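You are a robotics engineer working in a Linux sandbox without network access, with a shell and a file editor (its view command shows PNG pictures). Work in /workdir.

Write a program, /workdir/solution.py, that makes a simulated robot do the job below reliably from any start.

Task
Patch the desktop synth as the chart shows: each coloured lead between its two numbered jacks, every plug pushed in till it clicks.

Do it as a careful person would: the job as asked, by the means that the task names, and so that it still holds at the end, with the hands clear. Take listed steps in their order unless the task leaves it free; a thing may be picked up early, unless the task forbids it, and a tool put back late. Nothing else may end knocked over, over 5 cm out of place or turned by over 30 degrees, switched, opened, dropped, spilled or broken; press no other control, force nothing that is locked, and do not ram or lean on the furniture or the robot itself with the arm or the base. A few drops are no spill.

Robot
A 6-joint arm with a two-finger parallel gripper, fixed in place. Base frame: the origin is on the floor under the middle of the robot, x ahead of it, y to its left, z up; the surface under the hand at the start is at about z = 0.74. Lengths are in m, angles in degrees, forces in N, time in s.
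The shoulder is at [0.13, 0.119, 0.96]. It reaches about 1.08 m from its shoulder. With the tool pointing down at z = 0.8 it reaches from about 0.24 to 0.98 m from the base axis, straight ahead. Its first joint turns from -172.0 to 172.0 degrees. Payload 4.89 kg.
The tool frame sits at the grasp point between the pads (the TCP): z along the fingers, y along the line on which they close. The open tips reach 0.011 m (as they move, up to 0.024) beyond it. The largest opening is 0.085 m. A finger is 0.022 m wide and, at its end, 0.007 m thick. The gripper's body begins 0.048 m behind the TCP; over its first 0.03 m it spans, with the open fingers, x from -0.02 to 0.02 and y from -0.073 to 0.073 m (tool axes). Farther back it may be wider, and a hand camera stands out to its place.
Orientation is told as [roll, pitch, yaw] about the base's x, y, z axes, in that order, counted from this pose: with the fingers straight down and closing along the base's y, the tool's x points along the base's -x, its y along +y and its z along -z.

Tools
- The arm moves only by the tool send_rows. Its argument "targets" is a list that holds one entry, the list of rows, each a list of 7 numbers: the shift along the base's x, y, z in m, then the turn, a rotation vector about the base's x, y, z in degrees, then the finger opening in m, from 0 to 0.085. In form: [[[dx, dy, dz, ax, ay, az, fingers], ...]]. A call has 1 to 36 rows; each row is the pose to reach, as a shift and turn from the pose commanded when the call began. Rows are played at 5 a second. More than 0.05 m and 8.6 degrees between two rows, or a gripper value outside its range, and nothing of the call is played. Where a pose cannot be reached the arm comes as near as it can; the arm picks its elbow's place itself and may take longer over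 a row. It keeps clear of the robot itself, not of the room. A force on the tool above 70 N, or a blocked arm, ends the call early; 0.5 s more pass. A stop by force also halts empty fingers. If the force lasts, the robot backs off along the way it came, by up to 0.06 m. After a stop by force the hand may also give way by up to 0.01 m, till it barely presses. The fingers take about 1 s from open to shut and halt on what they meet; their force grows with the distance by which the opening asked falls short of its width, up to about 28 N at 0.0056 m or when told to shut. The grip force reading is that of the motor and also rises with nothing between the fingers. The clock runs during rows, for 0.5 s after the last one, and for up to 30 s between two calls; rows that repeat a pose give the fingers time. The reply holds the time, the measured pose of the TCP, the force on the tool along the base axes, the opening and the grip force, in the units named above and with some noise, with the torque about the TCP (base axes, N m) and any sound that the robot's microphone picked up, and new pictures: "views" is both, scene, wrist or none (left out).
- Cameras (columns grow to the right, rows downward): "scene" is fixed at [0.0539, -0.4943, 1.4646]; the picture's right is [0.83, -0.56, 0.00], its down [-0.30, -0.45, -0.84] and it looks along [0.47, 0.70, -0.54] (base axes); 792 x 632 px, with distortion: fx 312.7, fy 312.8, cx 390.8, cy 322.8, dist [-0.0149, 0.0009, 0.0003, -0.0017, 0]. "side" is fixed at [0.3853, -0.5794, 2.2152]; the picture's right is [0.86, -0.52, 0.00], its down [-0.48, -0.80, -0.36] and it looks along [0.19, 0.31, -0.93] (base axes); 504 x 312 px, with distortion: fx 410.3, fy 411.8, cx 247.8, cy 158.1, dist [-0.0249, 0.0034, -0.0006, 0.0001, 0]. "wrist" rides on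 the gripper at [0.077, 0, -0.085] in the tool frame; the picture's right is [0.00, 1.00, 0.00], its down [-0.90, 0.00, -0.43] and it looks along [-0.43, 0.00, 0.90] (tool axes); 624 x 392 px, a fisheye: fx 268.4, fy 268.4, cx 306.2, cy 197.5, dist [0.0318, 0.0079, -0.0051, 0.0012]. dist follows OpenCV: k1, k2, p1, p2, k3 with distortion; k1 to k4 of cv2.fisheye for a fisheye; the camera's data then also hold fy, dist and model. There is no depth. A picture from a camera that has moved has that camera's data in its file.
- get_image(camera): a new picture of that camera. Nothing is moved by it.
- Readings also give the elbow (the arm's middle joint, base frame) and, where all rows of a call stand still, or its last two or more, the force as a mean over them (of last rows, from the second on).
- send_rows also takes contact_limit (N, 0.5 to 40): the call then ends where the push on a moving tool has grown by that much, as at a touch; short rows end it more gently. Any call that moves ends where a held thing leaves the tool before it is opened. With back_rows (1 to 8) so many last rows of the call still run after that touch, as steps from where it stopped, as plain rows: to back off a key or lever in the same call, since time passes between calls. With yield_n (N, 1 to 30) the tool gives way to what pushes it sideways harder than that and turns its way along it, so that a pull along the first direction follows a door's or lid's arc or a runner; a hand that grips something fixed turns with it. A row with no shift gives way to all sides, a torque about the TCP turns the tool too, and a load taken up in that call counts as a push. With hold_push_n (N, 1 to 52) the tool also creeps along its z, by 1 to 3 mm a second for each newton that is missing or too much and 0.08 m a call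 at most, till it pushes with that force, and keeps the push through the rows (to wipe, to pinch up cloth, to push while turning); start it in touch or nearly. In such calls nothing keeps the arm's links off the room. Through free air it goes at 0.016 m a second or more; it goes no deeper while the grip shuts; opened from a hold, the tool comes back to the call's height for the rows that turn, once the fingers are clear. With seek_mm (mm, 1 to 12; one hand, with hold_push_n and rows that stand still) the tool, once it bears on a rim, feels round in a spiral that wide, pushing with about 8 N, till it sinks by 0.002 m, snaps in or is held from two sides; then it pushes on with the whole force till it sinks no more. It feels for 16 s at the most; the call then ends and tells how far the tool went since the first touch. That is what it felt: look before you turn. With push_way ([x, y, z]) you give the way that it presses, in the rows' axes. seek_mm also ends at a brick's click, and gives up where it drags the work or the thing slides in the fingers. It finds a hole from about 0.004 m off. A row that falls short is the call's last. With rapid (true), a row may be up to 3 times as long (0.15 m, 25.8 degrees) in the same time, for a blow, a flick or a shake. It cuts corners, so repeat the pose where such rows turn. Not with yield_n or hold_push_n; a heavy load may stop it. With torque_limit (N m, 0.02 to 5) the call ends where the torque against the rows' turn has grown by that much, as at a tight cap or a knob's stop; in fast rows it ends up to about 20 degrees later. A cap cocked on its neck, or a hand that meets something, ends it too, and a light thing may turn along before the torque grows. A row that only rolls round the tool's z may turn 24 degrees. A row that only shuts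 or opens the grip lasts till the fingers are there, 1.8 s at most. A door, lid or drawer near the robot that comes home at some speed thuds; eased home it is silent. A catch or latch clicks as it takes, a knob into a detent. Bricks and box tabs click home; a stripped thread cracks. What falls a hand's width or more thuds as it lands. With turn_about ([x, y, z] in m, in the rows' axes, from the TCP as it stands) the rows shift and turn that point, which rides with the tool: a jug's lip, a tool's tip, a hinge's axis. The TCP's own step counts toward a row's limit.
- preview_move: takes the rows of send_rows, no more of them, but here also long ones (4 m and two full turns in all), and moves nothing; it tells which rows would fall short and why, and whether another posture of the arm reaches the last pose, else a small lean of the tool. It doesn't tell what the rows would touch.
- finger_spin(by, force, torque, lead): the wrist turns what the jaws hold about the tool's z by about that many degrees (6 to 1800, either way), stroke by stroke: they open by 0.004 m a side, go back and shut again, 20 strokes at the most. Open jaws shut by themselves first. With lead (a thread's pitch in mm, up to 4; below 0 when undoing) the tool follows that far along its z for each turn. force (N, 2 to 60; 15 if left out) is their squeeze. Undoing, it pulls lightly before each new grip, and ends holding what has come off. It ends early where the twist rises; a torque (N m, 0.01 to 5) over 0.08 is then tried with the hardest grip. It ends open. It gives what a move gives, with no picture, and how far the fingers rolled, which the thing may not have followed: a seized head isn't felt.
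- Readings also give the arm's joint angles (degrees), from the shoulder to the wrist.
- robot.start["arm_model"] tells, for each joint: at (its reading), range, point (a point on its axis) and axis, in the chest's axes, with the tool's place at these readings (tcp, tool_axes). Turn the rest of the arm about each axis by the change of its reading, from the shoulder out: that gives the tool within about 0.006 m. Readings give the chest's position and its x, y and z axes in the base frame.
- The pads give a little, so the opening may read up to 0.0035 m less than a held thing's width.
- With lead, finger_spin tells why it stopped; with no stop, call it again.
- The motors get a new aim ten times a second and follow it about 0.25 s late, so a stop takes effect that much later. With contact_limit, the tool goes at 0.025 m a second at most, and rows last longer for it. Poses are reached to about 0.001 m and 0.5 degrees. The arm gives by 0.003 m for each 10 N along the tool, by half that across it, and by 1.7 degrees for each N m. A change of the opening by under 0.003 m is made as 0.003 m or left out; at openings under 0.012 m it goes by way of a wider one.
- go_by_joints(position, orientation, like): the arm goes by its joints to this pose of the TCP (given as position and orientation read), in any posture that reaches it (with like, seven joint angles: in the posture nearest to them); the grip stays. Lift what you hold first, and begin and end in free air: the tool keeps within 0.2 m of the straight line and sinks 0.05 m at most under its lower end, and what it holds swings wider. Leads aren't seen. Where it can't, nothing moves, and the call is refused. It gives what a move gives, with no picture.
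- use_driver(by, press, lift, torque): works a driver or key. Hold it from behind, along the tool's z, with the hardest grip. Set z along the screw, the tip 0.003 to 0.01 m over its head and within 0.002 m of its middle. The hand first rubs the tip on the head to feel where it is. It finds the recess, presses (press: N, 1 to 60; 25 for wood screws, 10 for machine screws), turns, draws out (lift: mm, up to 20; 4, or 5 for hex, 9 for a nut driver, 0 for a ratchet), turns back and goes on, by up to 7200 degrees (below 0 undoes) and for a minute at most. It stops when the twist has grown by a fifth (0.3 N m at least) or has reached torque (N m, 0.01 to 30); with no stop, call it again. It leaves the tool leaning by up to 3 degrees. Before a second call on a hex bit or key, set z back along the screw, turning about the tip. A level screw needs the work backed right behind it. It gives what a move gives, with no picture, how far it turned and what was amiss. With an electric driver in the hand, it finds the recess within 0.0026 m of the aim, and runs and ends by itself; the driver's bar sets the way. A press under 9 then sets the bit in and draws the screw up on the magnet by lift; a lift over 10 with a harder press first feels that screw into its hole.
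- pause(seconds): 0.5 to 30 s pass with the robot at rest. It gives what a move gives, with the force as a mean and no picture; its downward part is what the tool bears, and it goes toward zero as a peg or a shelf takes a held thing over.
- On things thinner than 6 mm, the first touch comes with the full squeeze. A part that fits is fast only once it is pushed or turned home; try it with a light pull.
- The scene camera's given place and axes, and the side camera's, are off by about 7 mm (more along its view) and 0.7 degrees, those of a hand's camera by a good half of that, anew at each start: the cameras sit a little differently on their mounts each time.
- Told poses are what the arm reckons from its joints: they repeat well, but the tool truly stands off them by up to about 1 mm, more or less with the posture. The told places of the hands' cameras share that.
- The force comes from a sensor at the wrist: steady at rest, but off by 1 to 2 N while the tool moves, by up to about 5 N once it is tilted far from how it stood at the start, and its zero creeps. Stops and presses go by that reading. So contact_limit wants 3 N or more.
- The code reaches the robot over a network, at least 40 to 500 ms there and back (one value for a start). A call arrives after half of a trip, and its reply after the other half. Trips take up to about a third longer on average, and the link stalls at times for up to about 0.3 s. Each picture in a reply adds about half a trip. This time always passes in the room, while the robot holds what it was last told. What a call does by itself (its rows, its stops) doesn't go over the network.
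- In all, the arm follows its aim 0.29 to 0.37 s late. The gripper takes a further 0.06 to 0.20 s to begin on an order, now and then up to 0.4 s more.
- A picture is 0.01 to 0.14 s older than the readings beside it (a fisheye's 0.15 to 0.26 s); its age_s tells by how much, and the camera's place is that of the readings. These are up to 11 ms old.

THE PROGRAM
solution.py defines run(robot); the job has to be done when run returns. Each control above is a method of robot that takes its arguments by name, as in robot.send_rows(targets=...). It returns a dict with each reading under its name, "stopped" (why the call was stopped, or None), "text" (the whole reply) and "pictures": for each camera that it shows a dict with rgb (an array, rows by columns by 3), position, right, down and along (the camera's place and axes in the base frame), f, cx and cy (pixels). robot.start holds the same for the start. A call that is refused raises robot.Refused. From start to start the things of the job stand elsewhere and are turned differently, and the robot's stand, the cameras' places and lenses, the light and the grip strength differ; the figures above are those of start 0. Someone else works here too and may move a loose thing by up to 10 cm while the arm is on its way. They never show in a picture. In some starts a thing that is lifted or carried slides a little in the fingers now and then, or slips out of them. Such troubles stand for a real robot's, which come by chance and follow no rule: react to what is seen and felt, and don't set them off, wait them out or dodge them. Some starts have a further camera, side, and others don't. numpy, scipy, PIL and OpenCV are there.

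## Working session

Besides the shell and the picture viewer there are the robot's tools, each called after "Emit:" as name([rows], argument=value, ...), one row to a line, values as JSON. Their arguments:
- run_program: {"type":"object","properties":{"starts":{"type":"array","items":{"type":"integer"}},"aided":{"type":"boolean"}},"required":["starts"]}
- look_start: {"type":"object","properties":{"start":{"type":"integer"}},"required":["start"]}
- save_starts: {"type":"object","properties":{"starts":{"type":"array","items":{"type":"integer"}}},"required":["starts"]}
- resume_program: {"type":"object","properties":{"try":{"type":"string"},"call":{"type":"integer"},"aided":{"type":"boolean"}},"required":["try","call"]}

Start 0 reads:
t: 0.0
position: [0.5219, -0.1163, 1.1573]
orientation: [0.0, -0.1, -0.1]
wrist_force: [0.0, 0.0, 0.0]
wrist_torque: [0.0, 0.0, 0.0]
width: 0.0852
grasp_force: 0.0
joint angles: [-30.5, -4.7, 0.0, 92.5, 87.8, 90.0, -30.4]
elbow: [0.0328, 0.0238, 1.3839]
chest position: [0.0, 0.0, 0.9599]
chest axes: [[1.0, 0.0, 0.0], [0.0, 1.0, 0.0], [0.0, 0.0, 1.0]]
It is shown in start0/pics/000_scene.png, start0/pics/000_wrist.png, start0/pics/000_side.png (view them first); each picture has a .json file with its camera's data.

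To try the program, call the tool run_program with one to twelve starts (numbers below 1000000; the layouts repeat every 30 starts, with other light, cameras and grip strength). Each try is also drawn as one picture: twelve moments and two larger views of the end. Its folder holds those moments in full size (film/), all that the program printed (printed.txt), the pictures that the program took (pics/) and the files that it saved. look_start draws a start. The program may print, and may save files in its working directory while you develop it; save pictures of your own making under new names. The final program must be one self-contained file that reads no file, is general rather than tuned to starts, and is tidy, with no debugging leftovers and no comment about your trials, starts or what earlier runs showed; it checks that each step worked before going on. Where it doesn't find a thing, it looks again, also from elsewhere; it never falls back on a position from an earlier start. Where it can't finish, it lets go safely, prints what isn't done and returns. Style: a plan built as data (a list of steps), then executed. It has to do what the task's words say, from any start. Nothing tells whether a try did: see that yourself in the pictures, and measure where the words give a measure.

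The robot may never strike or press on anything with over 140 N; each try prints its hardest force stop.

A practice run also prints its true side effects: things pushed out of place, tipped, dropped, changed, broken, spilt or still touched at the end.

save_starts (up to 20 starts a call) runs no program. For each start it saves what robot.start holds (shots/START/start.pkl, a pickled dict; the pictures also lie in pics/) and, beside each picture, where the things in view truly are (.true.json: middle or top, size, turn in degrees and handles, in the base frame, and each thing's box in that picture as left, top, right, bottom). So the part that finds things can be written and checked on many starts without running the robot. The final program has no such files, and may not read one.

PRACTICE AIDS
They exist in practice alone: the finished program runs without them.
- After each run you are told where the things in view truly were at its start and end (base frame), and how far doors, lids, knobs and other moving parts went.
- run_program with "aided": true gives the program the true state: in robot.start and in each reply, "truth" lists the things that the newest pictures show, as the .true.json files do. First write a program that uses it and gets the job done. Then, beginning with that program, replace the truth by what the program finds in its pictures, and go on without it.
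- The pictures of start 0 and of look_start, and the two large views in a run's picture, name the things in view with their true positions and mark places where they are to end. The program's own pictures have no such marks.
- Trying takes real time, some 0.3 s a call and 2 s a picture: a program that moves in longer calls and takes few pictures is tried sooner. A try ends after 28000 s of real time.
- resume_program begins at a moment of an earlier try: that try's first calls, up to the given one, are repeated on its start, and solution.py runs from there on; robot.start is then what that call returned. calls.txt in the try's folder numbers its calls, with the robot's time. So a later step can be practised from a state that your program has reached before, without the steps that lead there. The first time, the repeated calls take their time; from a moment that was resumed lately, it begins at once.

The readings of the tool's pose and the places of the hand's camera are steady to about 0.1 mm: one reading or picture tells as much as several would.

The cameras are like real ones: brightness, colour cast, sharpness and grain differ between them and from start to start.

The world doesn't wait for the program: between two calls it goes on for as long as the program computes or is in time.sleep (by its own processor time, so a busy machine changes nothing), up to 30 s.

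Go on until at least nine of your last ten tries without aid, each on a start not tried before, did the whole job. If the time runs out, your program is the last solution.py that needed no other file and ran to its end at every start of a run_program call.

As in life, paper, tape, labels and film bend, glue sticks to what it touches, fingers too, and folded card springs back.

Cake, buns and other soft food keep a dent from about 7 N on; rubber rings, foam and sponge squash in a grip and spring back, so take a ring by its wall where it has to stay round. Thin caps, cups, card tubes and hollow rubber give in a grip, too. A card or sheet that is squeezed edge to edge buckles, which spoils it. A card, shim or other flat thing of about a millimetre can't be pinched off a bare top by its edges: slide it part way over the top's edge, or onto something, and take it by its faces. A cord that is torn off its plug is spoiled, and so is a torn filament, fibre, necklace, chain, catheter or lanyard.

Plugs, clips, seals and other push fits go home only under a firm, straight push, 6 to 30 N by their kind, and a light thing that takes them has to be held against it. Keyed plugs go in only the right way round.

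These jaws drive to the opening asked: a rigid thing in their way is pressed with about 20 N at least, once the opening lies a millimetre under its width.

```bash
cd /workdir; ls -laR . | head -50; cat start0/pics/*.json; nproc; free -g; python3 -c "import cv2, numpy, scipy; print(cv2.__version__, numpy.__version__, scipy.__version__)"; python3 --version; pip list 2>/dev/null
```

```text
.:
total 16
drwxr-xr-x  4 agent agent 4096 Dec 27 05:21 .
drwxr-xr-x 22 root  root  4096 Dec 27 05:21 ..
drwxr-xr-x  2 agent agent 4096 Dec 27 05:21 pics
drwxr-xr-x  3 agent agent 4096 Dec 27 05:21 start0

./pics:
total 8
drwxr-xr-x 2 agent agent 4096 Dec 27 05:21 .
drwxr-xr-x 4 agent agent 4096 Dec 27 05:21 ..

./start0:
total 12
drwxr-xr-x 3 agent agent 4096 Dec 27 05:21 .
drwxr-xr-x 4 agent agent 4096 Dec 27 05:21 ..
drwxr-xr-x 2 agent agent 4096 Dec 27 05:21 pics

./start0/pics:
total 1304
drwxr-xr-x 2 agent agent   4096 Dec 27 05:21 .
drwxr-xr-x 3 agent agent   4096 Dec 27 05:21 ..
-rw-r--r-- 1 agent agent    278 Jan  1  1970 000_scene.json
-rw-r--r-- 1 agent agent 707753 Jan  1  1970 000_scene.png
-rw-r--r-- 1 agent agent    278 Jan  1  1970 000_side.json
-rw-r--r-- 1 agent agent 270091 Jan  1  1970 000_side.png
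-rw-r--r-- 1 agent agent    271 Jan  1  1970 000_wrist.json
-rw-r--r-- 1 agent agent 333760 Jan  1  1970 000_wrist.png
{"position": [0.0539, -0.4943, 1.4646], "right": [0.8267, -0.5626, 0.0], "down": [-0.3043, -0.4471, -0.8411], "along": [0.4732, 0.6953, -0.5409], "f": 312.7, "cx": 390.8, "cy": 322.8, "fy": 312.8, "dist": [-0.0149, 0.0009, 0.0003, -0.0017, 0], "model": "radial", "age_s": 0.094}{"position": [0.3853, -0.5794, 2.2152], "right": [0.8567, -0.5159, 0.0], "down": [-0.4815, -0.7995, -0.3591], "along": [0.1853, 0.3076, -0.9333], "f": 410.3, "cx": 247.8, "cy": 158.1, "fy": 411.8, "dist": [-0.0249, 0.0034, -0.0006, 0.0001, 0], "model": "radial", "age_s": 0.085}{"position": [0.4451, -0.1166, 1.2407], "right": [0.0007, 1.0, -0.0017], "down": [0.9022, -0.0, 0.4313], "along": [0.4313, -0.0019, -0.9022], "f": 268.4, "cx": 306.2, "cy": 197.5, "fy": 268.4, "dist": [0.0318, 0.0079, -0.0051, 0.0012], "model": "fisheye", "age_s": 0.167}2
               total        used        free      shared  buff/cache   available
Mem:               3           0           3           0           0           3
Swap:              0           0           0
4.12.0 2.3.5 1.16.1
Python 3.13.15
```

View /workdir/start0/pics/000_scene.png

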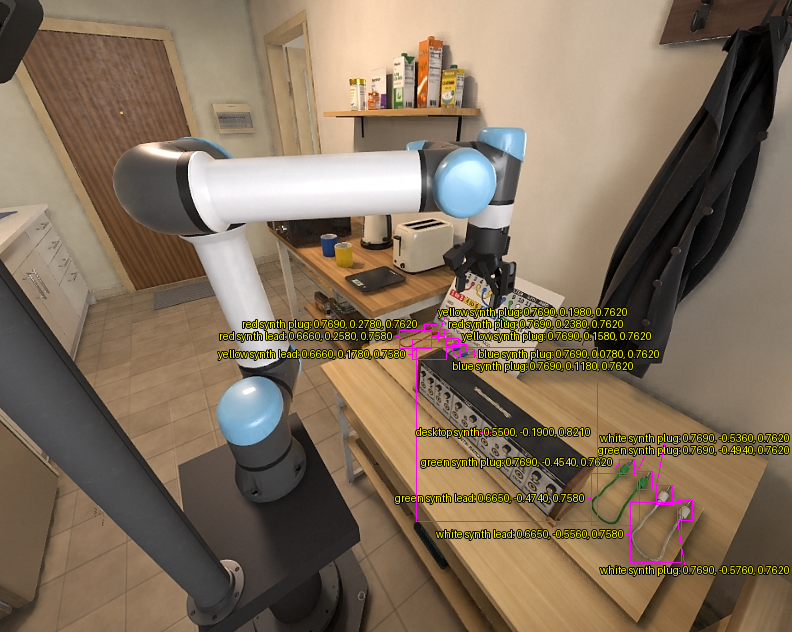

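View /workdir/start0/pics/000_wrist.png

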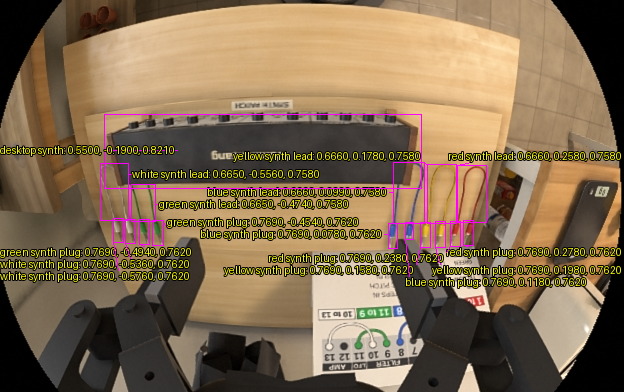

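View /workdir/start0/pics/000_side.png

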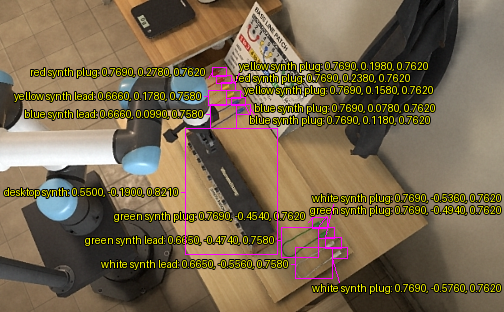

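Emit:
save_starts(starts=[0,1,2,3,4,5,6,7,8,9,10,11,12,13,14,15,16,17,18,19])

```text
shots/0: start.pkl, pics/000_scene.true.json, pics/000_wrist.true.json, pics/000_side.true.json
shots/1: start.pkl, pics/000_scene.true.json, pics/000_wrist.true.json, pics/000_side.true.json
shots/2: start.pkl, pics/000_scene.true.json, pics/000_wrist.true.json, pics/000_side.true.json
shots/3: start.pkl, pics/000_scene.true.json, pics/000_wrist.true.json, pics/000_side.true.json
shots/4: start.pkl, pics/000_scene.true.json, pics/000_wrist.true.json, pics/000_side.true.json
shots/5: start.pkl, pics/000_scene.true.json, pics/000_wrist.true.json, pics/000_side.true.json
shots/6: start.pkl, pics/000_scene.true.json, pics/000_wrist.true.json, pics/000_side.true.json
shots/7: start.pkl, pics/000_scene.true.json, pics/000_wrist.true.json, pics/000_side.true.json
shots/8: start.pkl, pics/000_scene.true.json, pics/000_wrist.true.json, pics/000_side.true.json
shots/9: start.pkl, pics/000_scene.true.json, pics/000_wrist.true.json, pics/000_side.true.json
shots/10: start.pkl, pics/000_scene.true.json, pics/000_wrist.true.json, pics/000_side.true.json
shots/11: start.pkl, pics/000_scene.true.json, pics/000_wrist.true.json, pics/000_side.true.json
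shots/12: start.pkl, pics/000_scene.true.json, pics/000_wrist.true.json, pics/000_side.true.json
shots/13: start.pkl, pics/000_scene.true.json, pics/000_wrist.true.json, pics/000_side.true.json
shots/14: start.pkl, pics/000_scene.true.json, pics/000_wrist.true.json, pics/000_side.true.json
shots/15: start.pkl, pics/000_scene.true.json, pics/000_wrist.true.json, pics/000_side.true.json
shots/16: start.pkl, pics/000_scene.true.json, pics/000_wrist.true.json, pics/000_side.true.json
shots/17: start.pkl, pics/000_scene.true.json, pics/000_wrist.true.json, pics/000_side.true.json
shots/18: start.pkl, pics/000_scene.true.json, pics/000_wrist.true.json, pics/000_side.true.json
shots/19: start.pkl, pics/000_scene.true.json, pics/000_wrist.true.json, pics/000_side.true.json
```

Emit:
look_start(start=1)

```text
t: 0.0
position: [0.3268, -0.3491, 1.067]
orientation: [-0.1, 0.0, 0.1]
wrist_force: [0.0, 0.0, 0.0]
wrist_torque: [0.0, 0.0, 0.0]
width: 0.0853
grasp_force: 0.0
joint angles: [-70.4, -9.1, 0.0, 109.5, 100.5, 90.0, -70.4]
elbow: [0.044, 0.0659, 1.3801]
chest position: [-0.0001, -0.0002, 0.96]
chest axes: [[1.0, 0.0, 0.0], [0.0, 1.0, 0.0], [0.0, 0.0, 1.0]]
pictures: runs/002_start1/pics/000_scene.png, runs/002_start1/pics/000_wrist.png, runs/002_start1/pics/000_side.png
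```

Emit:
save_starts(starts=[20,21,22,23,24,25,26,27,28,29])

```text
shots/20: start.pkl, pics/000_scene.true.json, pics/000_wrist.true.json, pics/000_side.true.json
shots/21: start.pkl, pics/000_scene.true.json, pics/000_wrist.true.json, pics/000_side.true.json
shots/22: start.pkl, pics/000_scene.true.json, pics/000_wrist.true.json, pics/000_side.true.json
shots/23: start.pkl, pics/000_scene.true.json, pics/000_wrist.true.json, pics/000_side.true.json
shots/24: start.pkl, pics/000_scene.true.json, pics/000_wrist.true.json, pics/000_side.true.json
shots/25: start.pkl, pics/000_scene.true.json, pics/000_wrist.true.json, pics/000_side.true.json
shots/26: start.pkl, pics/000_scene.true.json, pics/000_wrist.true.json, pics/000_side.true.json
shots/27: start.pkl, pics/000_scene.true.json, pics/000_wrist.true.json, pics/000_side.true.json
shots/28: start.pkl, pics/000_scene.true.json, pics/000_wrist.true.json, pics/000_side.true.json
shots/29: start.pkl, pics/000_scene.true.json, pics/000_wrist.true.json, pics/000_side.true.json
```

```bash
cd /workdir; ls shots/0 shots/0/pics; cat shots/0/pics/000_wrist.true.json; echo; python3 -c "
import pickle
s=pickle.load(open('shots/0/start.pkl','rb'))
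for k,v in s.items():
    if k=='pictures':
        for c,p in v.items():
            print(c,{a:(b if a!='rgb' else b.shape) for a,b in p.items()})
    else: print(k,repr(v))
"
```

```text
shots/0:
pics
start.pkl

shots/0/pics:
000_scene.json
000_scene.png
000_scene.true.json
000_side.json
000_side.png
000_side.true.json
000_wrist.json
000_wrist.png
000_wrist.true.json
{"time_s": 0.0, "things": [{"name": "red synth lead", "centre": [0.666, 0.258, 0.758], "corners": [[0.738, 0.278, 0.762], [0.615, 0.278, 0.757], [0.613, 0.237, 0.757], [0.738, 0.238, 0.762]], "top_z": 0.762, "box": [457, 165, 486, 222]}, {"name": "red synth plug", "centre": [0.769, 0.278, 0.762], "size": [0.014, 0.014, 0.066], "yaw": -90.0, "tilt": 90, "foot_top_z": [0.755, 0.769], "box": [463, 220, 473, 245]}, {"name": "red synth plug", "centre": [0.769, 0.238, 0.762], "size": [0.014, 0.014, 0.066], "yaw": -90.0, "tilt": 90, "foot_top_z": [0.755, 0.769], "box": [450, 221, 460, 246]}, {"name": "yellow synth lead", "centre": [0.666, 0.178, 0.758], "corners": [[0.738, 0.198, 0.762], [0.614, 0.198, 0.757], [0.611, 0.161, 0.757], [0.738, 0.158, 0.762]], "top_z": 0.762, "box": [427, 164, 456, 223]}, {"name": "yellow synth plug", "centre": [0.769, 0.198, 0.762], "size": [0.014, 0.014, 0.066], "yaw": -90.0, "tilt": 90, "foot_top_z": [0.755, 0.769], "box": [435, 221, 445, 247]}, {"name": "yellow synth plug", "centre": [0.769, 0.158, 0.762], "size": [0.014, 0.014, 0.066], "yaw": -90.0, "tilt": 90, "foot_top_z": [0.755, 0.769], "box": [420, 222, 430, 247]}, {"name": "blue synth lead", "centre": [0.666, 0.099, 0.758], "corners": [[0.738, 0.118, 0.762], [0.612, 0.121, 0.757], [0.611, 0.081, 0.757], [0.738, 0.078, 0.762]], "top_z": 0.762, "box": [393, 162, 424, 223]}, {"name": "blue synth plug", "centre": [0.769, 0.118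, 0.762], "size": [0.014, 0.014, 0.066], "yaw": -90.0, "tilt": 90, "foot_top_z": [0.755, 0.769], "box": [405, 222, 413, 239]}, {"name": "blue synth plug", "centre": [0.769, 0.078, 0.762], "size": [0.014, 0.014, 0.066], "yaw": -90.0, "tilt": 90, "foot_top_z": [0.755, 0.769], "box": [388, 223, 397, 248]}, {"name": "green synth lead", "centre": [0.665, -0.474, 0.758], "corners": [[0.738, -0.454, 0.762], [0.61, -0.456, 0.757], [0.608, -0.494, 0.757], [0.738, -0.494, 0.762]], "top_z": 0.762, "box": [131, 184, 155, 221]}, {"name": "green synth plug", "centre": [0.769, -0.454, 0.762], "size": [0.014, 0.014, 0.066], "yaw": -90.0, "tilt": 90, "foot_top_z": [0.755, 0.769], "box": [152, 220, 163, 245]}, {"name": "green synth plug", "centre": [0.769, -0.494, 0.762], "size": [0.014, 0.014, 0.066], "yaw": -90.0, "tilt": 90, "foot_top_z": [0.755, 0.769], "box": [139, 219, 149, 244]}, {"name": "white synth lead", "centre": [0.665, -0.556, 0.758], "corners": [[0.738, -0.536, 0.762], [0.61, -0.538, 0.757], [0.608, -0.576, 0.757], [0.738, -0.576, 0.762]], "top_z": 0.762, "box": [100, 163, 128, 220]}, {"name": "white synth plug", "centre": [0.769, -0.536, 0.762], "size": [0.014, 0.014, 0.066], "yaw": -90.0, "tilt": 90, "foot_top_z": [0.755, 0.769], "box": [125, 219, 135, 243]}, {"name": "white synth plug", "centre": [0.769, -0.576, 0.762], "size": [0.014, 0.014, 0.066], "yaw": -90.0, "tilt": 90, "foot_top_z": [0.755, 0.769], "box": [113, 218, 123, 242]}, {"name": "desktop synth", "centre": [0.55, -0.19, 0.821], "size": [0.468, 0.098, 0.132], "yaw": -90.0, "tilt": 0, "foot_top_z": [0.755, 0.887], "box": [104, 114, 421, 188]}]}
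stopped None
text 't: 0.0\nposition: [0.5219, -0.1163, 1.1573]\norientation: [0.0, -0.1, -0.1]\nwrist_force: [0.0, 0.0, 0.0]\nwrist_torque: [0.0, 0.0, 0.0]\nwidth: 0.0852\ngrasp_force: 0.0\njoint angles: [-30.5, -4.7, 0.0, 92.5, 87.8, 90.0, -30.4]\nelbow: [0.0328, 0.0238, 1.3839]\nchest position: [0.0, 0.0, 0.9599]\nchest axes: [[1.0, 0.0, 0.0], [0.0, 1.0, 0.0], [0.0, 0.0, 1.0]]'
t 0.0
position [0.5219, -0.1163, 1.1573]
orientation [0.0, -0.1, -0.1]
wrist_force [0.0, 0.0, 0.0]
wrist_torque [0.0, 0.0, 0.0]
width 0.0852
grasp_force 0.0
joint angles [-30.5, -4.7, 0.0, 92.5, 87.8, 90.0, -30.4]
elbow [0.0328, 0.0238, 1.3839]
chest position [0.0, 0.0, 0.9599]
chest axes [[1.0, 0.0, 0.0], [0.0, 1.0, 0.0], [0.0, 0.0, 1.0]]
scene {'position': array([ 0.0539, -0.4943,  1.4646]), 'right': array([ 0.8267, -0.5626,  0.    ]), 'down': array([-0.3043, -0.4471, -0.8411]), 'along': array([ 0.4732,  0.6953, -0.5409]), 'f': 312.7, 'cx': 390.8, 'cy': 322.8, 'fy': 312.8, 'dist': array([-0.0149,  0.0009,  0.0003, -0.0017,  0.    ]), 'model': 'radial', 'age_s': 0.094, 'rgb': (632, 792, 3)}
wrist {'position': array([ 0.4451, -0.1166,  1.2407]), 'right': array([ 7.0e-04,  1.0e+00, -1.7e-03]), 'down': array([ 0.9022, -0.    ,  0.4313]), 'along': array([ 0.4313, -0.0019, -0.9022]), 'f': 268.4, 'cx': 306.2, 'cy': 197.5, 'fy': 268.4, 'dist': array([ 0.0318,  0.0079, -0.0051,  0.0012]), 'model': 'fisheye', 'age_s': 0.167, 'rgb': (392, 624, 3)}
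side {'position': array([ 0.3853, -0.5794,  2.2152]), 'right': array([ 0.8567, -0.5159,  0.    ]), 'down': array([-0.4815, -0.7995, -0.3591]), 'along': array([ 0.1853,  0.3076, -0.9333]), 'f': 410.3, 'cx': 247.8, 'cy': 158.1, 'fy': 411.8, 'dist': array([-0.0249,  0.0034, -0.0006,  0.0001,  0.    ]), 'model': 'radial', 'age_s': 0.085, 'rgb': (312, 504, 3)}
arm_model {'at': [-30.48, -4.73, 0.0, 92.47, 87.83, 89.99, -30.39], 'range': [[-170.0, 170.0], [-95.0, 112.0], [0.0, 0.0], [2.0, 164.0], [-66.0, 273.0], [-170.0, 170.0], [-175.0, 175.0]], 'point': [[0.06, 0.0, 0.0], [0.13, 0.1189, 0.0], [0.13, 0.1189, 0.0], [0.0334, 0.0238, 0.4236], [0.3709, -0.1749, 0.439], [0.4354, -0.0654, 0.439], [0.5217, -0.1162, 0.3391]], 'axis': [[0.0, 0.0, 1.0], [0.5072, 0.8618, 0.0], [0.0, 0.0, 0.0], [0.5072, 0.8618, 0.0], [-0.5072, -0.8618, 0.0], [-0.8618, 0.5072, -0.0015], [0.0014, -0.0006, -1.0]], 'slides': [False, False, False, False, False, False, False], 'tcp': [0.5219, -0.1163, 0.1971], 'tool_axes': [[-1.0, 0.0015, -0.0014], [0.0015, 1.0, -0.0006], [0.0014, -0.0006, -1.0]]}
```

```bash
cd /workdir; cat > summ.py <<'E'
import json,pickle,glob,numpy as np
for i in range(30):
    s=pickle.load(open(f'shots/{i}/start.pkl','rb'))
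    th={}
    for c in ['scene','wrist','side']:
        try: d=json.load(open(f'shots/{i}/pics/000_{c}.true.json'))
        except: continue
        for t in d['things']: th[(t['name'],tuple(t['centre']))]=t
    print(i,s['position'],s['orientation'],list(s['pictures']),s['chest position'],s['arm_model']['point'][1], s['pictures']['wrist']['rgb'].shape, s['pictures']['wrist']['f'])
    for k,t in sorted(th.items()):
        if 'lead' in t['name']: continue
        print('   ',t['name'],t['centre'],t.get('size'),t.get('yaw'),t.get('tilt'),t.get('foot_top_z'))
E
python3 summ.py > summ.txt; head -150 summ.txt; grep -v plug summ.txt
```

```text
0 [0.5219, -0.1163, 1.1573] [0.0, -0.1, -0.1] ['scene', 'wrist', 'side'] [0.0, 0.0, 0.9599] [0.13, 0.1189, 0.0] (392, 624, 3) 268.4
    blue synth plug [0.769, 0.078, 0.762] [0.014, 0.014, 0.066] -90.0 90 [0.755, 0.769]
    blue synth plug [0.769, 0.118, 0.762] [0.014, 0.014, 0.066] -90.0 90 [0.755, 0.769]
    desktop synth [0.55, -0.19, 0.821] [0.468, 0.098, 0.132] -90.0 0 [0.755, 0.887]
    green synth plug [0.769, -0.494, 0.762] [0.014, 0.014, 0.066] -90.0 90 [0.755, 0.769]
    green synth plug [0.769, -0.454, 0.762] [0.014, 0.014, 0.066] -90.0 90 [0.755, 0.769]
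    red synth plug [0.769, 0.238, 0.762] [0.014, 0.014, 0.066] -90.0 90 [0.755, 0.769]
    red synth plug [0.769, 0.278, 0.762] [0.014, 0.014, 0.066] -90.0 90 [0.755, 0.769]
    white synth plug [0.769, -0.576, 0.762] [0.014, 0.014, 0.066] -90.0 90 [0.755, 0.769]
    white synth plug [0.769, -0.536, 0.762] [0.014, 0.014, 0.066] -90.0 90 [0.755, 0.769]
    yellow synth plug [0.769, 0.158, 0.762] [0.014, 0.014, 0.066] -90.0 90 [0.755, 0.769]
    yellow synth plug [0.769, 0.198, 0.762] [0.014, 0.014, 0.066] -90.0 90 [0.755, 0.769]
1 [0.3268, -0.3491, 1.067] [-0.1, 0.0, 0.1] ['scene', 'wrist', 'side'] [-0.0001, -0.0002, 0.96] [0.19, 0.0464, 0.0] (392, 624, 3) 268.4
    blue synth plug [0.686, 0.009, 0.762] [0.014, 0.014, 0.066] -89.0 90 [0.755, 0.769]
    blue synth plug [0.686, 0.049, 0.762] [0.014, 0.014, 0.066] -89.0 90 [0.755, 0.769]
    desktop synth [0.472, -0.263, 0.821] [0.468, 0.098, 0.132] -89.0 0 [0.755, 0.887]
    green synth plug [0.695, -0.523, 0.762] [0.014, 0.014, 0.066] -89.0 90 [0.755, 0.769]
    green synth plug [0.696, -0.563, 0.762] [0.014, 0.014, 0.066] -89.0 90 [0.755, 0.769]
    red synth plug [0.683, 0.209, 0.762] [0.014, 0.014, 0.066] -89.0 90 [0.755, 0.769]
    red synth plug [0.684, 0.169, 0.762] [0.014, 0.014, 0.066] -89.0 90 [0.755, 0.769]
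    white synth plug [0.697, -0.645, 0.762] [0.014, 0.014, 0.066] -89.0 90 [0.755, 0.769]
    white synth plug [0.697, -0.605, 0.762] [0.014, 0.014, 0.066] -89.0 90 [0.755, 0.769]
    yellow synth plug [0.684, 0.129, 0.762] [0.014, 0.014, 0.066] -89.0 90 [0.755, 0.769]
    yellow synth plug [0.685, 0.089, 0.762] [0.014, 0.014, 0.066] -89.0 90 [0.755, 0.769]
2 [0.5381, -0.1575, 1.1684] [0.0, -0.1, 0.0] ['scene', 'wrist', 'side'] [0.0, 0.0001, 0.96] [0.1366, 0.1148, 0.0] (392, 624, 3) 268.4
    blue synth plug [0.73, 0.053, 0.762] [0.014, 0.014, 0.066] -89.0 90 [0.755, 0.769]
    blue synth plug [0.731, 0.013, 0.762] [0.014, 0.014, 0.066] -89.0 90 [0.755, 0.769]
    desktop synth [0.518, -0.26, 0.821] [0.468, 0.098, 0.132] -89.0 0 [0.755, 0.887]
    green synth plug [0.742, -0.519, 0.762] [0.014, 0.014, 0.066] -89.0 90 [0.755, 0.769]
    green synth plug [0.743, -0.559, 0.762] [0.014, 0.014, 0.066] -89.0 90 [0.755, 0.769]
    red synth plug [0.727, 0.213, 0.762] [0.014, 0.014, 0.066] -89.0 90 [0.755, 0.769]
    red synth plug [0.728, 0.173, 0.762] [0.014, 0.014, 0.066] -89.0 90 [0.755, 0.769]
    white synth plug [0.744, -0.601, 0.762] [0.014, 0.014, 0.066] -89.0 90 [0.755, 0.769]
    white synth plug [0.745, -0.641, 0.762] [0.014, 0.014, 0.066] -89.0 90 [0.755, 0.769]
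    yellow synth plug [0.729, 0.133, 0.762] [0.014, 0.014, 0.066] -89.0 90 [0.755, 0.769]
    yellow synth plug [0.73, 0.093, 0.762] [0.014, 0.014, 0.066] -89.0 90 [0.755, 0.769]
3 [0.5265, 0.0413, 1.0705] [0.0, 0.0, 0.0] ['scene', 'wrist', 'side'] [0.0001, 0.0002, 0.9601] [0.0876, 0.1352, 0.0] (392, 624, 3) 268.4
    blue synth plug [0.808, 0.062, 0.762] [0.014, 0.014, 0.066] -91.0 90 [0.755, 0.769]
    blue synth plug [0.809, 0.102, 0.762] [0.014, 0.014, 0.066] -91.0 90 [0.755, 0.769]
    desktop synth [0.584, -0.202, 0.821] [0.468, 0.098, 0.132] -91.0 0 [0.755, 0.887]
    green synth plug [0.797, -0.51, 0.762] [0.014, 0.014, 0.066] -91.0 90 [0.755, 0.769]
    green synth plug [0.797, -0.47, 0.762] [0.014, 0.014, 0.066] -91.0 90 [0.755, 0.769]
    red synth plug [0.811, 0.222, 0.762] [0.014, 0.014, 0.066] -91.0 90 [0.755, 0.769]
    red synth plug [0.812, 0.262, 0.762] [0.014, 0.014, 0.066] -91.0 90 [0.755, 0.769]
    white synth plug [0.795, -0.592, 0.762] [0.014, 0.014, 0.066] -91.0 90 [0.755, 0.769]
    white synth plug [0.796, -0.552, 0.762] [0.014, 0.014, 0.066] -91.0 90 [0.755, 0.769]
    yellow synth plug [0.809, 0.142, 0.762] [0.014, 0.014, 0.066] -91.0 90 [0.755, 0.769]
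    yellow synth plug [0.81, 0.182, 0.762] [0.014, 0.014, 0.066] -91.0 90 [0.755, 0.769]
4 [0.4781, -0.3073, 1.1449] [0.0, 0.0, 0.0] ['scene', 'wrist', 'side'] [0.0, 0.0001, 0.9599] [0.1677, 0.0862, 0.0] (392, 624, 3) 268.4
    blue synth plug [0.798, 0.055, 0.762] [0.014, 0.014, 0.066] -90.0 90 [0.755, 0.769]
    blue synth plug [0.798, 0.095, 0.762] [0.014, 0.014, 0.066] -90.0 90 [0.755, 0.769]
    desktop synth [0.579, -0.213, 0.821] [0.468, 0.098, 0.132] -90.0 0 [0.755, 0.887]
    green synth plug [0.798, -0.517, 0.762] [0.014, 0.014, 0.066] -90.0 90 [0.755, 0.769]
    green synth plug [0.798, -0.477, 0.762] [0.014, 0.014, 0.066] -90.0 90 [0.755, 0.769]
    red synth plug [0.798, 0.215, 0.762] [0.014, 0.014, 0.066] -90.0 90 [0.755, 0.769]
    red synth plug [0.798, 0.255, 0.762] [0.014, 0.014, 0.066] -90.0 90 [0.755, 0.769]
    white synth plug [0.798, -0.599, 0.762] [0.014, 0.014, 0.066] -90.0 90 [0.755, 0.769]
    white synth plug [0.798, -0.559, 0.762] [0.014, 0.014, 0.066] -90.0 90 [0.755, 0.769]
    yellow synth plug [0.798, 0.135, 0.762] [0.014, 0.014, 0.066] -90.0 90 [0.755, 0.769]
    yellow synth plug [0.798, 0.175, 0.762] [0.014, 0.014, 0.066] -90.0 90 [0.755, 0.769]
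5 [0.493, -0.1483, 1.0821] [0.0, 0.0, 0.0] ['scene', 'wrist', 'side'] [-0.0002, 0.0001, 0.9601] [0.141, 0.1117, 0.0] (392, 624, 3) 268.4
    blue synth plug [0.858, 0.058, 0.762] [0.014, 0.014, 0.066] -90.0 90 [0.755, 0.769]
    blue synth plug [0.858, 0.098, 0.762] [0.014, 0.014, 0.066] -90.0 90 [0.755, 0.769]
    desktop synth [0.638, -0.21, 0.821] [0.468, 0.098, 0.132] -90.0 0 [0.755, 0.887]
    green synth plug [0.857, -0.514, 0.762] [0.014, 0.014, 0.066] -90.0 90 [0.755, 0.769]
    green synth plug [0.857, -0.474, 0.762] [0.014, 0.014, 0.066] -90.0 90 [0.755, 0.769]
    red synth plug [0.858, 0.218, 0.762] [0.014, 0.014, 0.066] -90.0 90 [0.755, 0.769]
    red synth plug [0.858, 0.258, 0.762] [0.014, 0.014, 0.066] -90.0 90 [0.755, 0.769]
    white synth plug [0.857, -0.596, 0.762] [0.014, 0.014, 0.066] -90.0 90 [0.755, 0.769]
    white synth plug [0.857, -0.556, 0.762] [0.014, 0.014, 0.066] -90.0 90 [0.755, 0.769]
    yellow synth plug [0.858, 0.138, 0.762] [0.014, 0.014, 0.066] -90.0 90 [0.755, 0.769]
    yellow synth plug [0.858, 0.178, 0.762] [0.014, 0.014, 0.066] -90.0 90 [0.755, 0.769]
6 [0.3255, -0.3155, 1.1716] [-0.1, -0.1, 0.0] ['scene', 'wrist', 'side'] [-0.0001, -0.0, 0.96] [0.1887, 0.0498, 0.0] (392, 624, 3) 268.4
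    blue synth plug [0.838, 0.12, 0.762] [0.014, 0.014, 0.066] -90.0 90 [0.755, 0.769]
    blue synth plug [0.838, 0.16, 0.762] [0.014, 0.014, 0.066] -90.0 90 [0.755, 0.769]
    green synth plug [0.839, -0.452, 0.762] [0.014, 0.014, 0.066] -90.0 90 [0.755, 0.769]
    green synth plug [0.839, -0.412, 0.762] [0.014, 0.014, 0.066] -90.0 90 [0.755, 0.769]
    red synth plug [0.837, 0.28, 0.762] [0.014, 0.014, 0.066] -90.0 90 [0.755, 0.769]
    red synth plug [0.837, 0.32, 0.762] [0.014, 0.014, 0.066] -90.0 90 [0.755, 0.769]
    white synth plug [0.839, -0.534, 0.762] [0.014, 0.014, 0.066] -90.0 90 [0.755, 0.769]
    white synth plug [0.839, -0.494, 0.762] [0.014, 0.014, 0.066] -90.0 90 [0.755, 0.769]
    yellow synth plug [0.837, 0.24, 0.762] [0.014, 0.014, 0.066] -90.0 90 [0.755, 0.769]
    yellow synth plug [0.838, 0.2, 0.762] [0.014, 0.014, 0.066] -90.0 90 [0.755, 0.769]
7 [0.467, -0.2858, 1.1184] [0.0, 0.0, 0.0] ['scene', 'wrist', 'side'] [0.0, -0.0, 0.9601] [0.1668, 0.0874, 0.0] (392, 624, 3) 268.4
    blue synth plug [0.776, 0.076, 0.762] [0.014, 0.014, 0.066] -87.0 90 [0.755, 0.769]
    blue synth plug [0.778, 0.036, 0.762] [0.014, 0.014, 0.066] -87.0 90 [0.755, 0.769]
    desktop synth [0.572, -0.242, 0.821] [0.468, 0.098, 0.132] -87.0 0 [0.755, 0.887]
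    green synth plug [0.803, -0.495, 0.762] [0.014, 0.014, 0.066] -87.0 90 [0.755, 0.769]
    green synth plug [0.805, -0.535, 0.762] [0.014, 0.014, 0.066] -87.0 90 [0.755, 0.769]
    red synth plug [0.768, 0.236, 0.762] [0.014, 0.014, 0.066] -87.0 90 [0.755, 0.769]
    red synth plug [0.77, 0.196, 0.762] [0.014, 0.014, 0.066] -87.0 90 [0.755, 0.769]
    white synth plug [0.807, -0.577, 0.762] [0.014, 0.014, 0.066] -87.0 90 [0.755, 0.769]
    white synth plug [0.809, -0.617, 0.762] [0.014, 0.014, 0.066] -87.0 90 [0.755, 0.769]
    yellow synth plug [0.772, 0.156, 0.762] [0.014, 0.014, 0.066] -87.0 90 [0.755, 0.769]
    yellow synth plug [0.774, 0.116, 0.762] [0.014, 0.014, 0.066] -87.0 90 [0.755, 0.769]
8 [0.5371, -0.1602, 1.1408] [0.0, -0.1, 0.0] ['scene', 'wrist', 'side'] [0.0, 0.0, 0.96] [0.1372, 0.1144, 0.0] (392, 624, 3) 268.4
    blue synth plug [0.745, 0.071, 0.762] [0.014, 0.014, 0.066] -88.0 90 [0.755, 0.769]
    blue synth plug [0.746, 0.031, 0.762] [0.014, 0.014, 0.066] -88.0 90 [0.755, 0.769]
    desktop synth [0.535, -0.243, 0.821] [0.468, 0.098, 0.132] -88.0 0 [0.755, 0.887]
    green synth plug [0.761, -0.501, 0.762] [0.014, 0.014, 0.066] -88.0 90 [0.755, 0.769]
    green synth plug [0.762, -0.541, 0.762] [0.014, 0.014, 0.066] -88.0 90 [0.755, 0.769]
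    red synth plug [0.741, 0.231, 0.762] [0.014, 0.014, 0.066] -88.0 90 [0.755, 0.769]
    red synth plug [0.742, 0.191, 0.762] [0.014, 0.014, 0.066] -88.0 90 [0.755, 0.769]
    white synth plug [0.764, -0.583, 0.762] [0.014, 0.014, 0.066] -88.0 90 [0.755, 0.769]
    white synth plug [0.765, -0.623, 0.762] [0.014, 0.014, 0.066] -88.0 90 [0.755, 0.769]
    yellow synth plug [0.743, 0.151, 0.762] [0.014, 0.014, 0.066] -88.0 90 [0.755, 0.769]
    yellow synth plug [0.744, 0.111, 0.762] [0.014, 0.014, 0.066] -88.0 90 [0.755, 0.769]
9 [0.5011, 0.0597, 1.1071] [0.0, -0.1, 0.0] ['scene', 'wrist', 'side'] [0.0001, -0.0, 0.96] [0.0836, 0.136, 0.0] (392, 624, 3) 268.4
    blue synth plug [0.682, 0.136, 0.762] [0.014, 0.014, 0.066] -89.0 90 [0.755, 0.769]
    blue synth plug [0.682, 0.176, 0.762] [0.014, 0.014, 0.066] -90.0 90 [0.755, 0.769]
    desktop synth [0.466, -0.134, 0.821] [0.468, 0.098, 0.132] -89.0 0 [0.755, 0.887]
    green synth plug [0.687, -0.436, 0.762] [0.014, 0.014, 0.066] -89.0 90 [0.755, 0.769]
    green synth plug [0.687, -0.396, 0.762] [0.014, 0.014, 0.066] -90.0 90 [0.755, 0.769]
    red synth plug [0.68, 0.336, 0.762] [0.014, 0.014, 0.066] -90.0 90 [0.755, 0.769]
    red synth plug [0.681, 0.296, 0.762] [0.014, 0.014, 0.066] -89.0 90 [0.755, 0.769]
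    white synth plug [0.688, -0.518, 0.762] [0.014, 0.014, 0.066] -89.0 90 [0.755, 0.769]
    white synth plug [0.688, -0.478, 0.762] [0.014, 0.014, 0.066] -90.0 90 [0.755, 0.769]
    yellow synth plug [0.681, 0.256, 0.762] [0.014, 0.014, 0.066] -90.0 90 [0.755, 0.769]
    yellow synth plug [0.682, 0.216, 0.762] [0.014, 0.014, 0.066] -89.0 90 [0.755, 0.769]
10 [0.4757, 0.2094, 1.1502] [-0.1, 0.1, 0.0] ['scene', 'wrist', 'side'] [-0.0001, 0.0001, 0.9602] [0.036, 0.1359, 0.0] (392, 624, 3) 268.4
    blue synth plug [0.704, 0.063, 0.762] [0.014, 0.014, 0.066] -90.0 90 [0.755, 0.769]
    blue synth plug [0.704, 0.103, 0.762] [0.014, 0.014, 0.066] -90.0 90 [0.755, 0.769]
    green synth plug [0.707, -0.509, 0.762] [0.014, 0.014, 0.066] -90.0 90 [0.755, 0.769]
    green synth plug [0.707, -0.469, 0.762] [0.014, 0.014, 0.066] -90.0 90 [0.755, 0.769]
    kitchen scale tare button [0.544, 0.495, 0.899] None None None None
    red synth plug [0.703, 0.263, 0.762] [0.014, 0.014, 0.066] -90.0 90 [0.755, 0.769]
    red synth plug [0.704, 0.223, 0.762] [0.014, 0.014, 0.066] -90.0 90 [0.755, 0.769]
    white synth plug [0.708, -0.591, 0.762] [0.014, 0.014, 0.066] -90.0 90 [0.755, 0.769]
    white synth plug [0.708, -0.551, 0.762] [0.014, 0.014, 0.066] -90.0 90 [0.755, 0.769]
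    yellow synth plug [0.704, 0.143, 0.762] [0.014, 0.014, 0.066] -90.0 90 [0.755, 0.769]
    yellow synth plug [0.704, 0.183, 0.762] [0.014, 0.014, 0.066] -90.0 90 [0.755, 0.769]
11 [0.1178, -0.5489, 1.1645] [0.0, 0.0, 0.0] ['scene', 'wrist', 'side'] [-0.0, 0.0, 0.9599] [0.1966, -0.0194, 0.0] (392, 624, 3) 268.4
    blue synth plug [0.719, -0.321, 0.762] [0.014, 0.014, 0.066] -135.0 90 [0.755, 0.769]
    blue synth plug [0.747, -0.293, 0.762] [0.014, 0.014, 0.066] -135.0 90 [0.755, 0.769]
    cress seedling [-0.191, -0.615, 0.913] [0.07, 0.067, 0.106] 35.0 0 [0.86, 0.966]
    green synth plug [0.314, -0.725, 0.762] [0.014, 0.014, 0.066] -135.0 90 [0.755, 0.769]
    green synth plug [0.342, -0.697, 0.762] [0.014, 0.014, 0.066] -135.0 90 [0.755, 0.769]
    red synth plug [0.832, -0.208, 0.762] [0.014, 0.014, 0.066] -135.0 90 [0.755, 0.769]
    red synth plug [0.86, -0.18, 0.762] [0.014, 0.014, 0.066] -135.0 90 [0.755, 0.769]
    white synth plug [0.256, -0.783, 0.762] [0.014, 0.014, 0.066] -135.0 90 [0.755, 0.769]
    white synth plug [0.284, -0.755, 0.762] [0.014, 0.014, 0.066] -135.0 90 [0.755, 0.769]
    yellow synth plug [0.775, -0.265, 0.762] [0.014, 0.014, 0.066] -135.0 90 [0.755, 0.769]
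    yellow synth plug [0.804, -0.236, 0.762] [0.014, 0.014, 0.066] -135.0 90 [0.755, 0.769]
12 [0.4999, -0.0192, 1.1712] [0.0, 0.0, 0.1] ['scene', 'wrist', 'side'] [0.0002, -0.0001, 0.9601] [0.1077, 0.1295, 0.0] (392, 624, 3) 268.4
    blue synth plug [0.68, -0.037, 0.762] [0.014, 0.014, 0.066] -90.0 90 [0.755, 0.769]
    blue synth plug [0.68, 0.003, 0.762] [0.014, 0.014, 0.066] -90.0 90 [0.755, 0.769]
    green synth plug [0.677, -0.609, 0.762] [0.014, 0.014, 0.066] -90.0 90 [0.755, 0.769]
    green synth plug [0.678, -0.569, 0.762] [0.014, 0.014, 0.066] -90.0 90 [0.755, 0.769]
    red synth plug [0.681, 0.123, 0.762] [0.014, 0.014, 0.066] -90.0 90 [0.755, 0.769]
    red synth plug [0.681, 0.163, 0.762] [0.014, 0.014, 0.066] -90.0 90 [0.755, 0.769]
0 [0.5219, -0.1163, 1.1573] [0.0, -0.1, -0.1] ['scene', 'wrist', 'side'] [0.0, 0.0, 0.9599] [0.13, 0.1189, 0.0] (392, 624, 3) 268.4
    desktop synth [0.55, -0.19, 0.821] [0.468, 0.098, 0.132] -90.0 0 [0.755, 0.887]
1 [0.3268, -0.3491, 1.067] [-0.1, 0.0, 0.1] ['scene', 'wrist', 'side'] [-0.0001, -0.0002, 0.96] [0.19, 0.0464, 0.0] (392, 624, 3) 268.4
    desktop synth [0.472, -0.263, 0.821] [0.468, 0.098, 0.132] -89.0 0 [0.755, 0.887]
2 [0.5381, -0.1575, 1.1684] [0.0, -0.1, 0.0] ['scene', 'wrist', 'side'] [0.0, 0.0001, 0.96] [0.1366, 0.1148, 0.0] (392, 624, 3) 268.4
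    desktop synth [0.518, -0.26, 0.821] [0.468, 0.098, 0.132] -89.0 0 [0.755, 0.887]
3 [0.5265, 0.0413, 1.0705] [0.0, 0.0, 0.0] ['scene', 'wrist', 'side'] [0.0001, 0.0002, 0.9601] [0.0876, 0.1352, 0.0] (392, 624, 3) 268.4
    desktop synth [0.584, -0.202, 0.821] [0.468, 0.098, 0.132] -91.0 0 [0.755, 0.887]
4 [0.4781, -0.3073, 1.1449] [0.0, 0.0, 0.0] ['scene', 'wrist', 'side'] [0.0, 0.0001, 0.9599] [0.1677, 0.0862, 0.0] (392, 624, 3) 268.4
    desktop synth [0.579, -0.213, 0.821] [0.468, 0.098, 0.132] -90.0 0 [0.755, 0.887]
5 [0.493, -0.1483, 1.0821] [0.0, 0.0, 0.0] ['scene', 'wrist', 'side'] [-0.0002, 0.0001, 0.9601] [0.141, 0.1117, 0.0] (392, 624, 3) 268.4
    desktop synth [0.638, -0.21, 0.821] [0.468, 0.098, 0.132] -90.0 0 [0.755, 0.887]
6 [0.3255, -0.3155, 1.1716] [-0.1, -0.1, 0.0] ['scene', 'wrist', 'side'] [-0.0001, -0.0, 0.96] [0.1887, 0.0498, 0.0] (392, 624, 3) 268.4
7 [0.467, -0.2858, 1.1184] [0.0, 0.0, 0.0] ['scene', 'wrist', 'side'] [0.0, -0.0, 0.9601] [0.1668, 0.0874, 0.0] (392, 624, 3) 268.4
    desktop synth [0.572, -0.242, 0.821] [0.468, 0.098, 0.132] -87.0 0 [0.755, 0.887]
8 [0.5371, -0.1602, 1.1408] [0.0, -0.1, 0.0] ['scene', 'wrist', 'side'] [0.0, 0.0, 0.96] [0.1372, 0.1144, 0.0] (392, 624, 3) 268.4
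    desktop synth [0.535, -0.243, 0.821] [0.468, 0.098, 0.132] -88.0 0 [0.755, 0.887]
9 [0.5011, 0.0597, 1.1071] [0.0, -0.1, 0.0] ['scene', 'wrist', 'side'] [0.0001, -0.0, 0.96] [0.0836, 0.136, 0.0] (392, 624, 3) 268.4
    desktop synth [0.466, -0.134, 0.821] [0.468, 0.098, 0.132] -89.0 0 [0.755, 0.887]
10 [0.4757, 0.2094, 1.1502] [-0.1, 0.1, 0.0] ['scene', 'wrist', 'side'] [-0.0001, 0.0001, 0.9602] [0.036, 0.1359, 0.0] (392, 624, 3) 268.4
    kitchen scale tare button [0.544, 0.495, 0.899] None None None None
11 [0.1178, -0.5489, 1.1645] [0.0, 0.0, 0.0] ['scene', 'wrist', 'side'] [-0.0, 0.0, 0.9599] [0.1966, -0.0194, 0.0] (392, 624, 3) 268.4
    cress seedling [-0.191, -0.615, 0.913] [0.07, 0.067, 0.106] 35.0 0 [0.86, 0.966]
12 [0.4999, -0.0192, 1.1712] [0.0, 0.0, 0.1] ['scene', 'wrist', 'side'] [0.0002, -0.0001, 0.9601] [0.1077, 0.1295, 0.0] (392, 624, 3) 268.4
13 [0.3517, -0.2564, 1.1346] [-0.1, 0.0, 0.0] ['scene', 'wrist', 'side'] [0.0001, 0.0, 0.9601] [0.1813, 0.0659, 0.0] (392, 624, 3) 268.4
    desktop synth [0.567, -0.308, 0.821] [0.468, 0.098, 0.132] -88.0 0 [0.755, 0.887]
14 [0.4648, -0.4044, 1.113] [0.0, 0.0, 0.0] ['scene', 'wrist', 'side'] [-0.0, 0.0002, 0.9598] [0.1777, 0.0721, 0.0] (392, 624, 3) 268.4
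    desktop synth [0.58, -0.204, 0.821] [0.468, 0.098, 0.132] -90.0 0 [0.755, 0.887]
15 [0.6266, -0.0413, 1.0889] [0.0, 0.0, 0.0] ['scene', 'wrist', 'side'] [0.0001, 0.0001, 0.9601] [0.1021, 0.1314, 0.0] (392, 624, 3) 268.4
    desktop synth [0.537, -0.161, 0.821] [0.468, 0.098, 0.132] -90.0 0 [0.755, 0.887]
16 [0.4229, 0.195, 1.1317] [0.0, 0.1, 0.1] ['scene', 'wrist', 'side'] [0.0, 0.0, 0.96] [0.0378, 0.1362, 0.0] (392, 624, 3) 268.4
    desktop synth [0.473, -0.109, 0.821] [0.468, 0.098, 0.132] -89.0 0 [0.755, 0.887]
17 [0.4274, 0.2267, 1.106] [0.0, 0.0, -0.1] ['scene', 'wrist', 'side'] [0.0, 0.0, 0.9599] [0.0275, 0.1341, 0.0] (392, 624, 3) 268.4
    kitchen scale tare button [0.644, 0.495, 0.899] None None None None
18 [0.5222, -0.2872, 1.1578] [0.0, 0.0, 0.0] ['scene', 'wrist', 'side'] [0.0001, 0.0, 0.9599] [0.1595, 0.0957, 0.0] (392, 624, 3) 268.4
    desktop synth [0.5, -0.24, 0.821] [0.468, 0.098, 0.132] -90.0 0 [0.755, 0.887]
19 [0.446, -0.2945, 1.1362] [0.0, 0.0, 0.0] ['scene', 'wrist', 'side'] [0.0001, -0.0, 0.9601] [0.1708, 0.0823, 0.0] (392, 624, 3) 268.4
    desktop synth [0.476, -0.204, 0.821] [0.468, 0.098, 0.132] -90.0 0 [0.755, 0.887]
20 [0.3603, -0.4066, 1.1152] [0.0, 0.1, 0.0] ['scene', 'wrist', 'side'] [-0.0, -0.0, 0.9601] [0.1887, 0.0497, 0.0] (392, 624, 3) 268.4
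    desktop synth [0.476, -0.287, 0.821] [0.468, 0.098, 0.132] -92.0 0 [0.755, 0.887]
21 [0.3577, -0.304, 1.0838] [0.0, 0.0, 0.0] ['scene', 'wrist', 'side'] [0.0001, -0.0001, 0.9598] [0.184, 0.0607, 0.0] (392, 624, 3) 268.4
    desktop synth [0.63, -0.154, 0.821] [0.468, 0.098, 0.132] -88.0 0 [0.755, 0.887]
22 [0.4447, 0.0769, 1.1736] [-0.1, -0.1, 0.0] ['scene', 'wrist', 'side'] [0.0001, -0.0001, 0.9601] [0.0807, 0.1364, 0.0] (392, 624, 3) 268.4
    desktop synth [0.475, -0.19, 0.821] [0.468, 0.098, 0.132] -90.0 0 [0.755, 0.887]
23 [0.4292, -0.1965, 1.1039] [-0.1, 0.1, 0.0] ['scene', 'wrist', 'side'] [-0.0001, -0.0, 0.96] [0.1603, 0.0948, 0.0] (392, 624, 3) 268.4
    desktop synth [0.477, -0.138, 0.821] [0.468, 0.098, 0.132] -87.0 0 [0.755, 0.887]
24 [0.4907, -0.2475, 1.0995] [0.0, 0.0, 0.1] ['scene', 'wrist', 'side'] [-0.0002, -0.0001, 0.96] [0.1585, 0.0966, 0.0] (392, 624, 3) 268.4
    desktop synth [0.5, -0.14, 0.821] [0.468, 0.098, 0.132] -90.0 0 [0.755, 0.887]
25 [0.5174, 0.1854, 1.1101] [0.0, 0.0, 0.1] ['scene', 'wrist', 'side'] [0.0, -0.0001, 0.96] [0.0448, 0.1372, 0.0] (392, 624, 3) 268.4
    kitchen scale tare button [0.544, 0.395, 0.899] None None None None
26 [0.4085, -0.3478, 1.1534] [-0.1, -0.1, 0.0] ['scene', 'wrist', 'side'] [-0.0002, 0.0, 0.9599] [0.1804, 0.0674, 0.0] (392, 624, 3) 268.4
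    desktop synth [0.541, -0.197, 0.821] [0.468, 0.098, 0.132] -90.0 0 [0.755, 0.887]
27 [0.5403, 0.0485, 1.1404] [0.0, 0.0, 0.0] ['scene', 'wrist', 'side'] [-0.0001, -0.0001, 0.9601] [0.0848, 0.1358, 0.0] (392, 624, 3) 268.4
    desktop synth [0.537, -0.147, 0.821] [0.468, 0.098, 0.132] -90.0 0 [0.755, 0.887]
28 [0.5721, -0.211, 1.1344] [0.0, 0.0, 0.0] ['scene', 'wrist', 'side'] [-0.0001, 0.0, 0.9599] [0.1419, 0.1111, 0.0] (392, 624, 3) 268.4
    desktop synth [0.573, -0.303, 0.821] [0.468, 0.098, 0.132] -93.0 0 [0.755, 0.887]
29 [0.5609, -0.2985, 1.1069] [-0.1, 0.0, 0.0] ['scene', 'wrist', 'side'] [0.0001, 0.0, 0.96] [0.156, 0.0991, 0.0] (392, 624, 3) 268.4
    desktop synth [0.491, -0.24, 0.821] [0.468, 0.098, 0.132] -91.0 0 [0.755, 0.887]
```

```bash
cd /workdir; mkdir -p v; python3 -c "
import pickle,numpy as np,cv2
for k in range(3):
  ims=[pickle.load(open(f'shots/{i}/start.pkl','rb'))['pictures']['wrist']['rgb'] for i in range(k*12,min(30,k*12+12))]
  while len(ims)<12: ims.append(ims[0]*0)
  cv2.imwrite(f'v/w{k}.png',np.vstack([np.hstack(ims[r*3:r*3+3]) for r in range(4)])[:,:,::-1])
ims=[pickle.load(open(f'shots/{i}/start.pkl','rb'))['pictures']['scene']['rgb'] for i in range(6)]
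cv2.imwrite(f'v/s0.png',np.vstack([np.hstack(ims[r*3:r*3+3]) for r in range(2)])[:,:,::-1])
"
```

```text
(no output)
```

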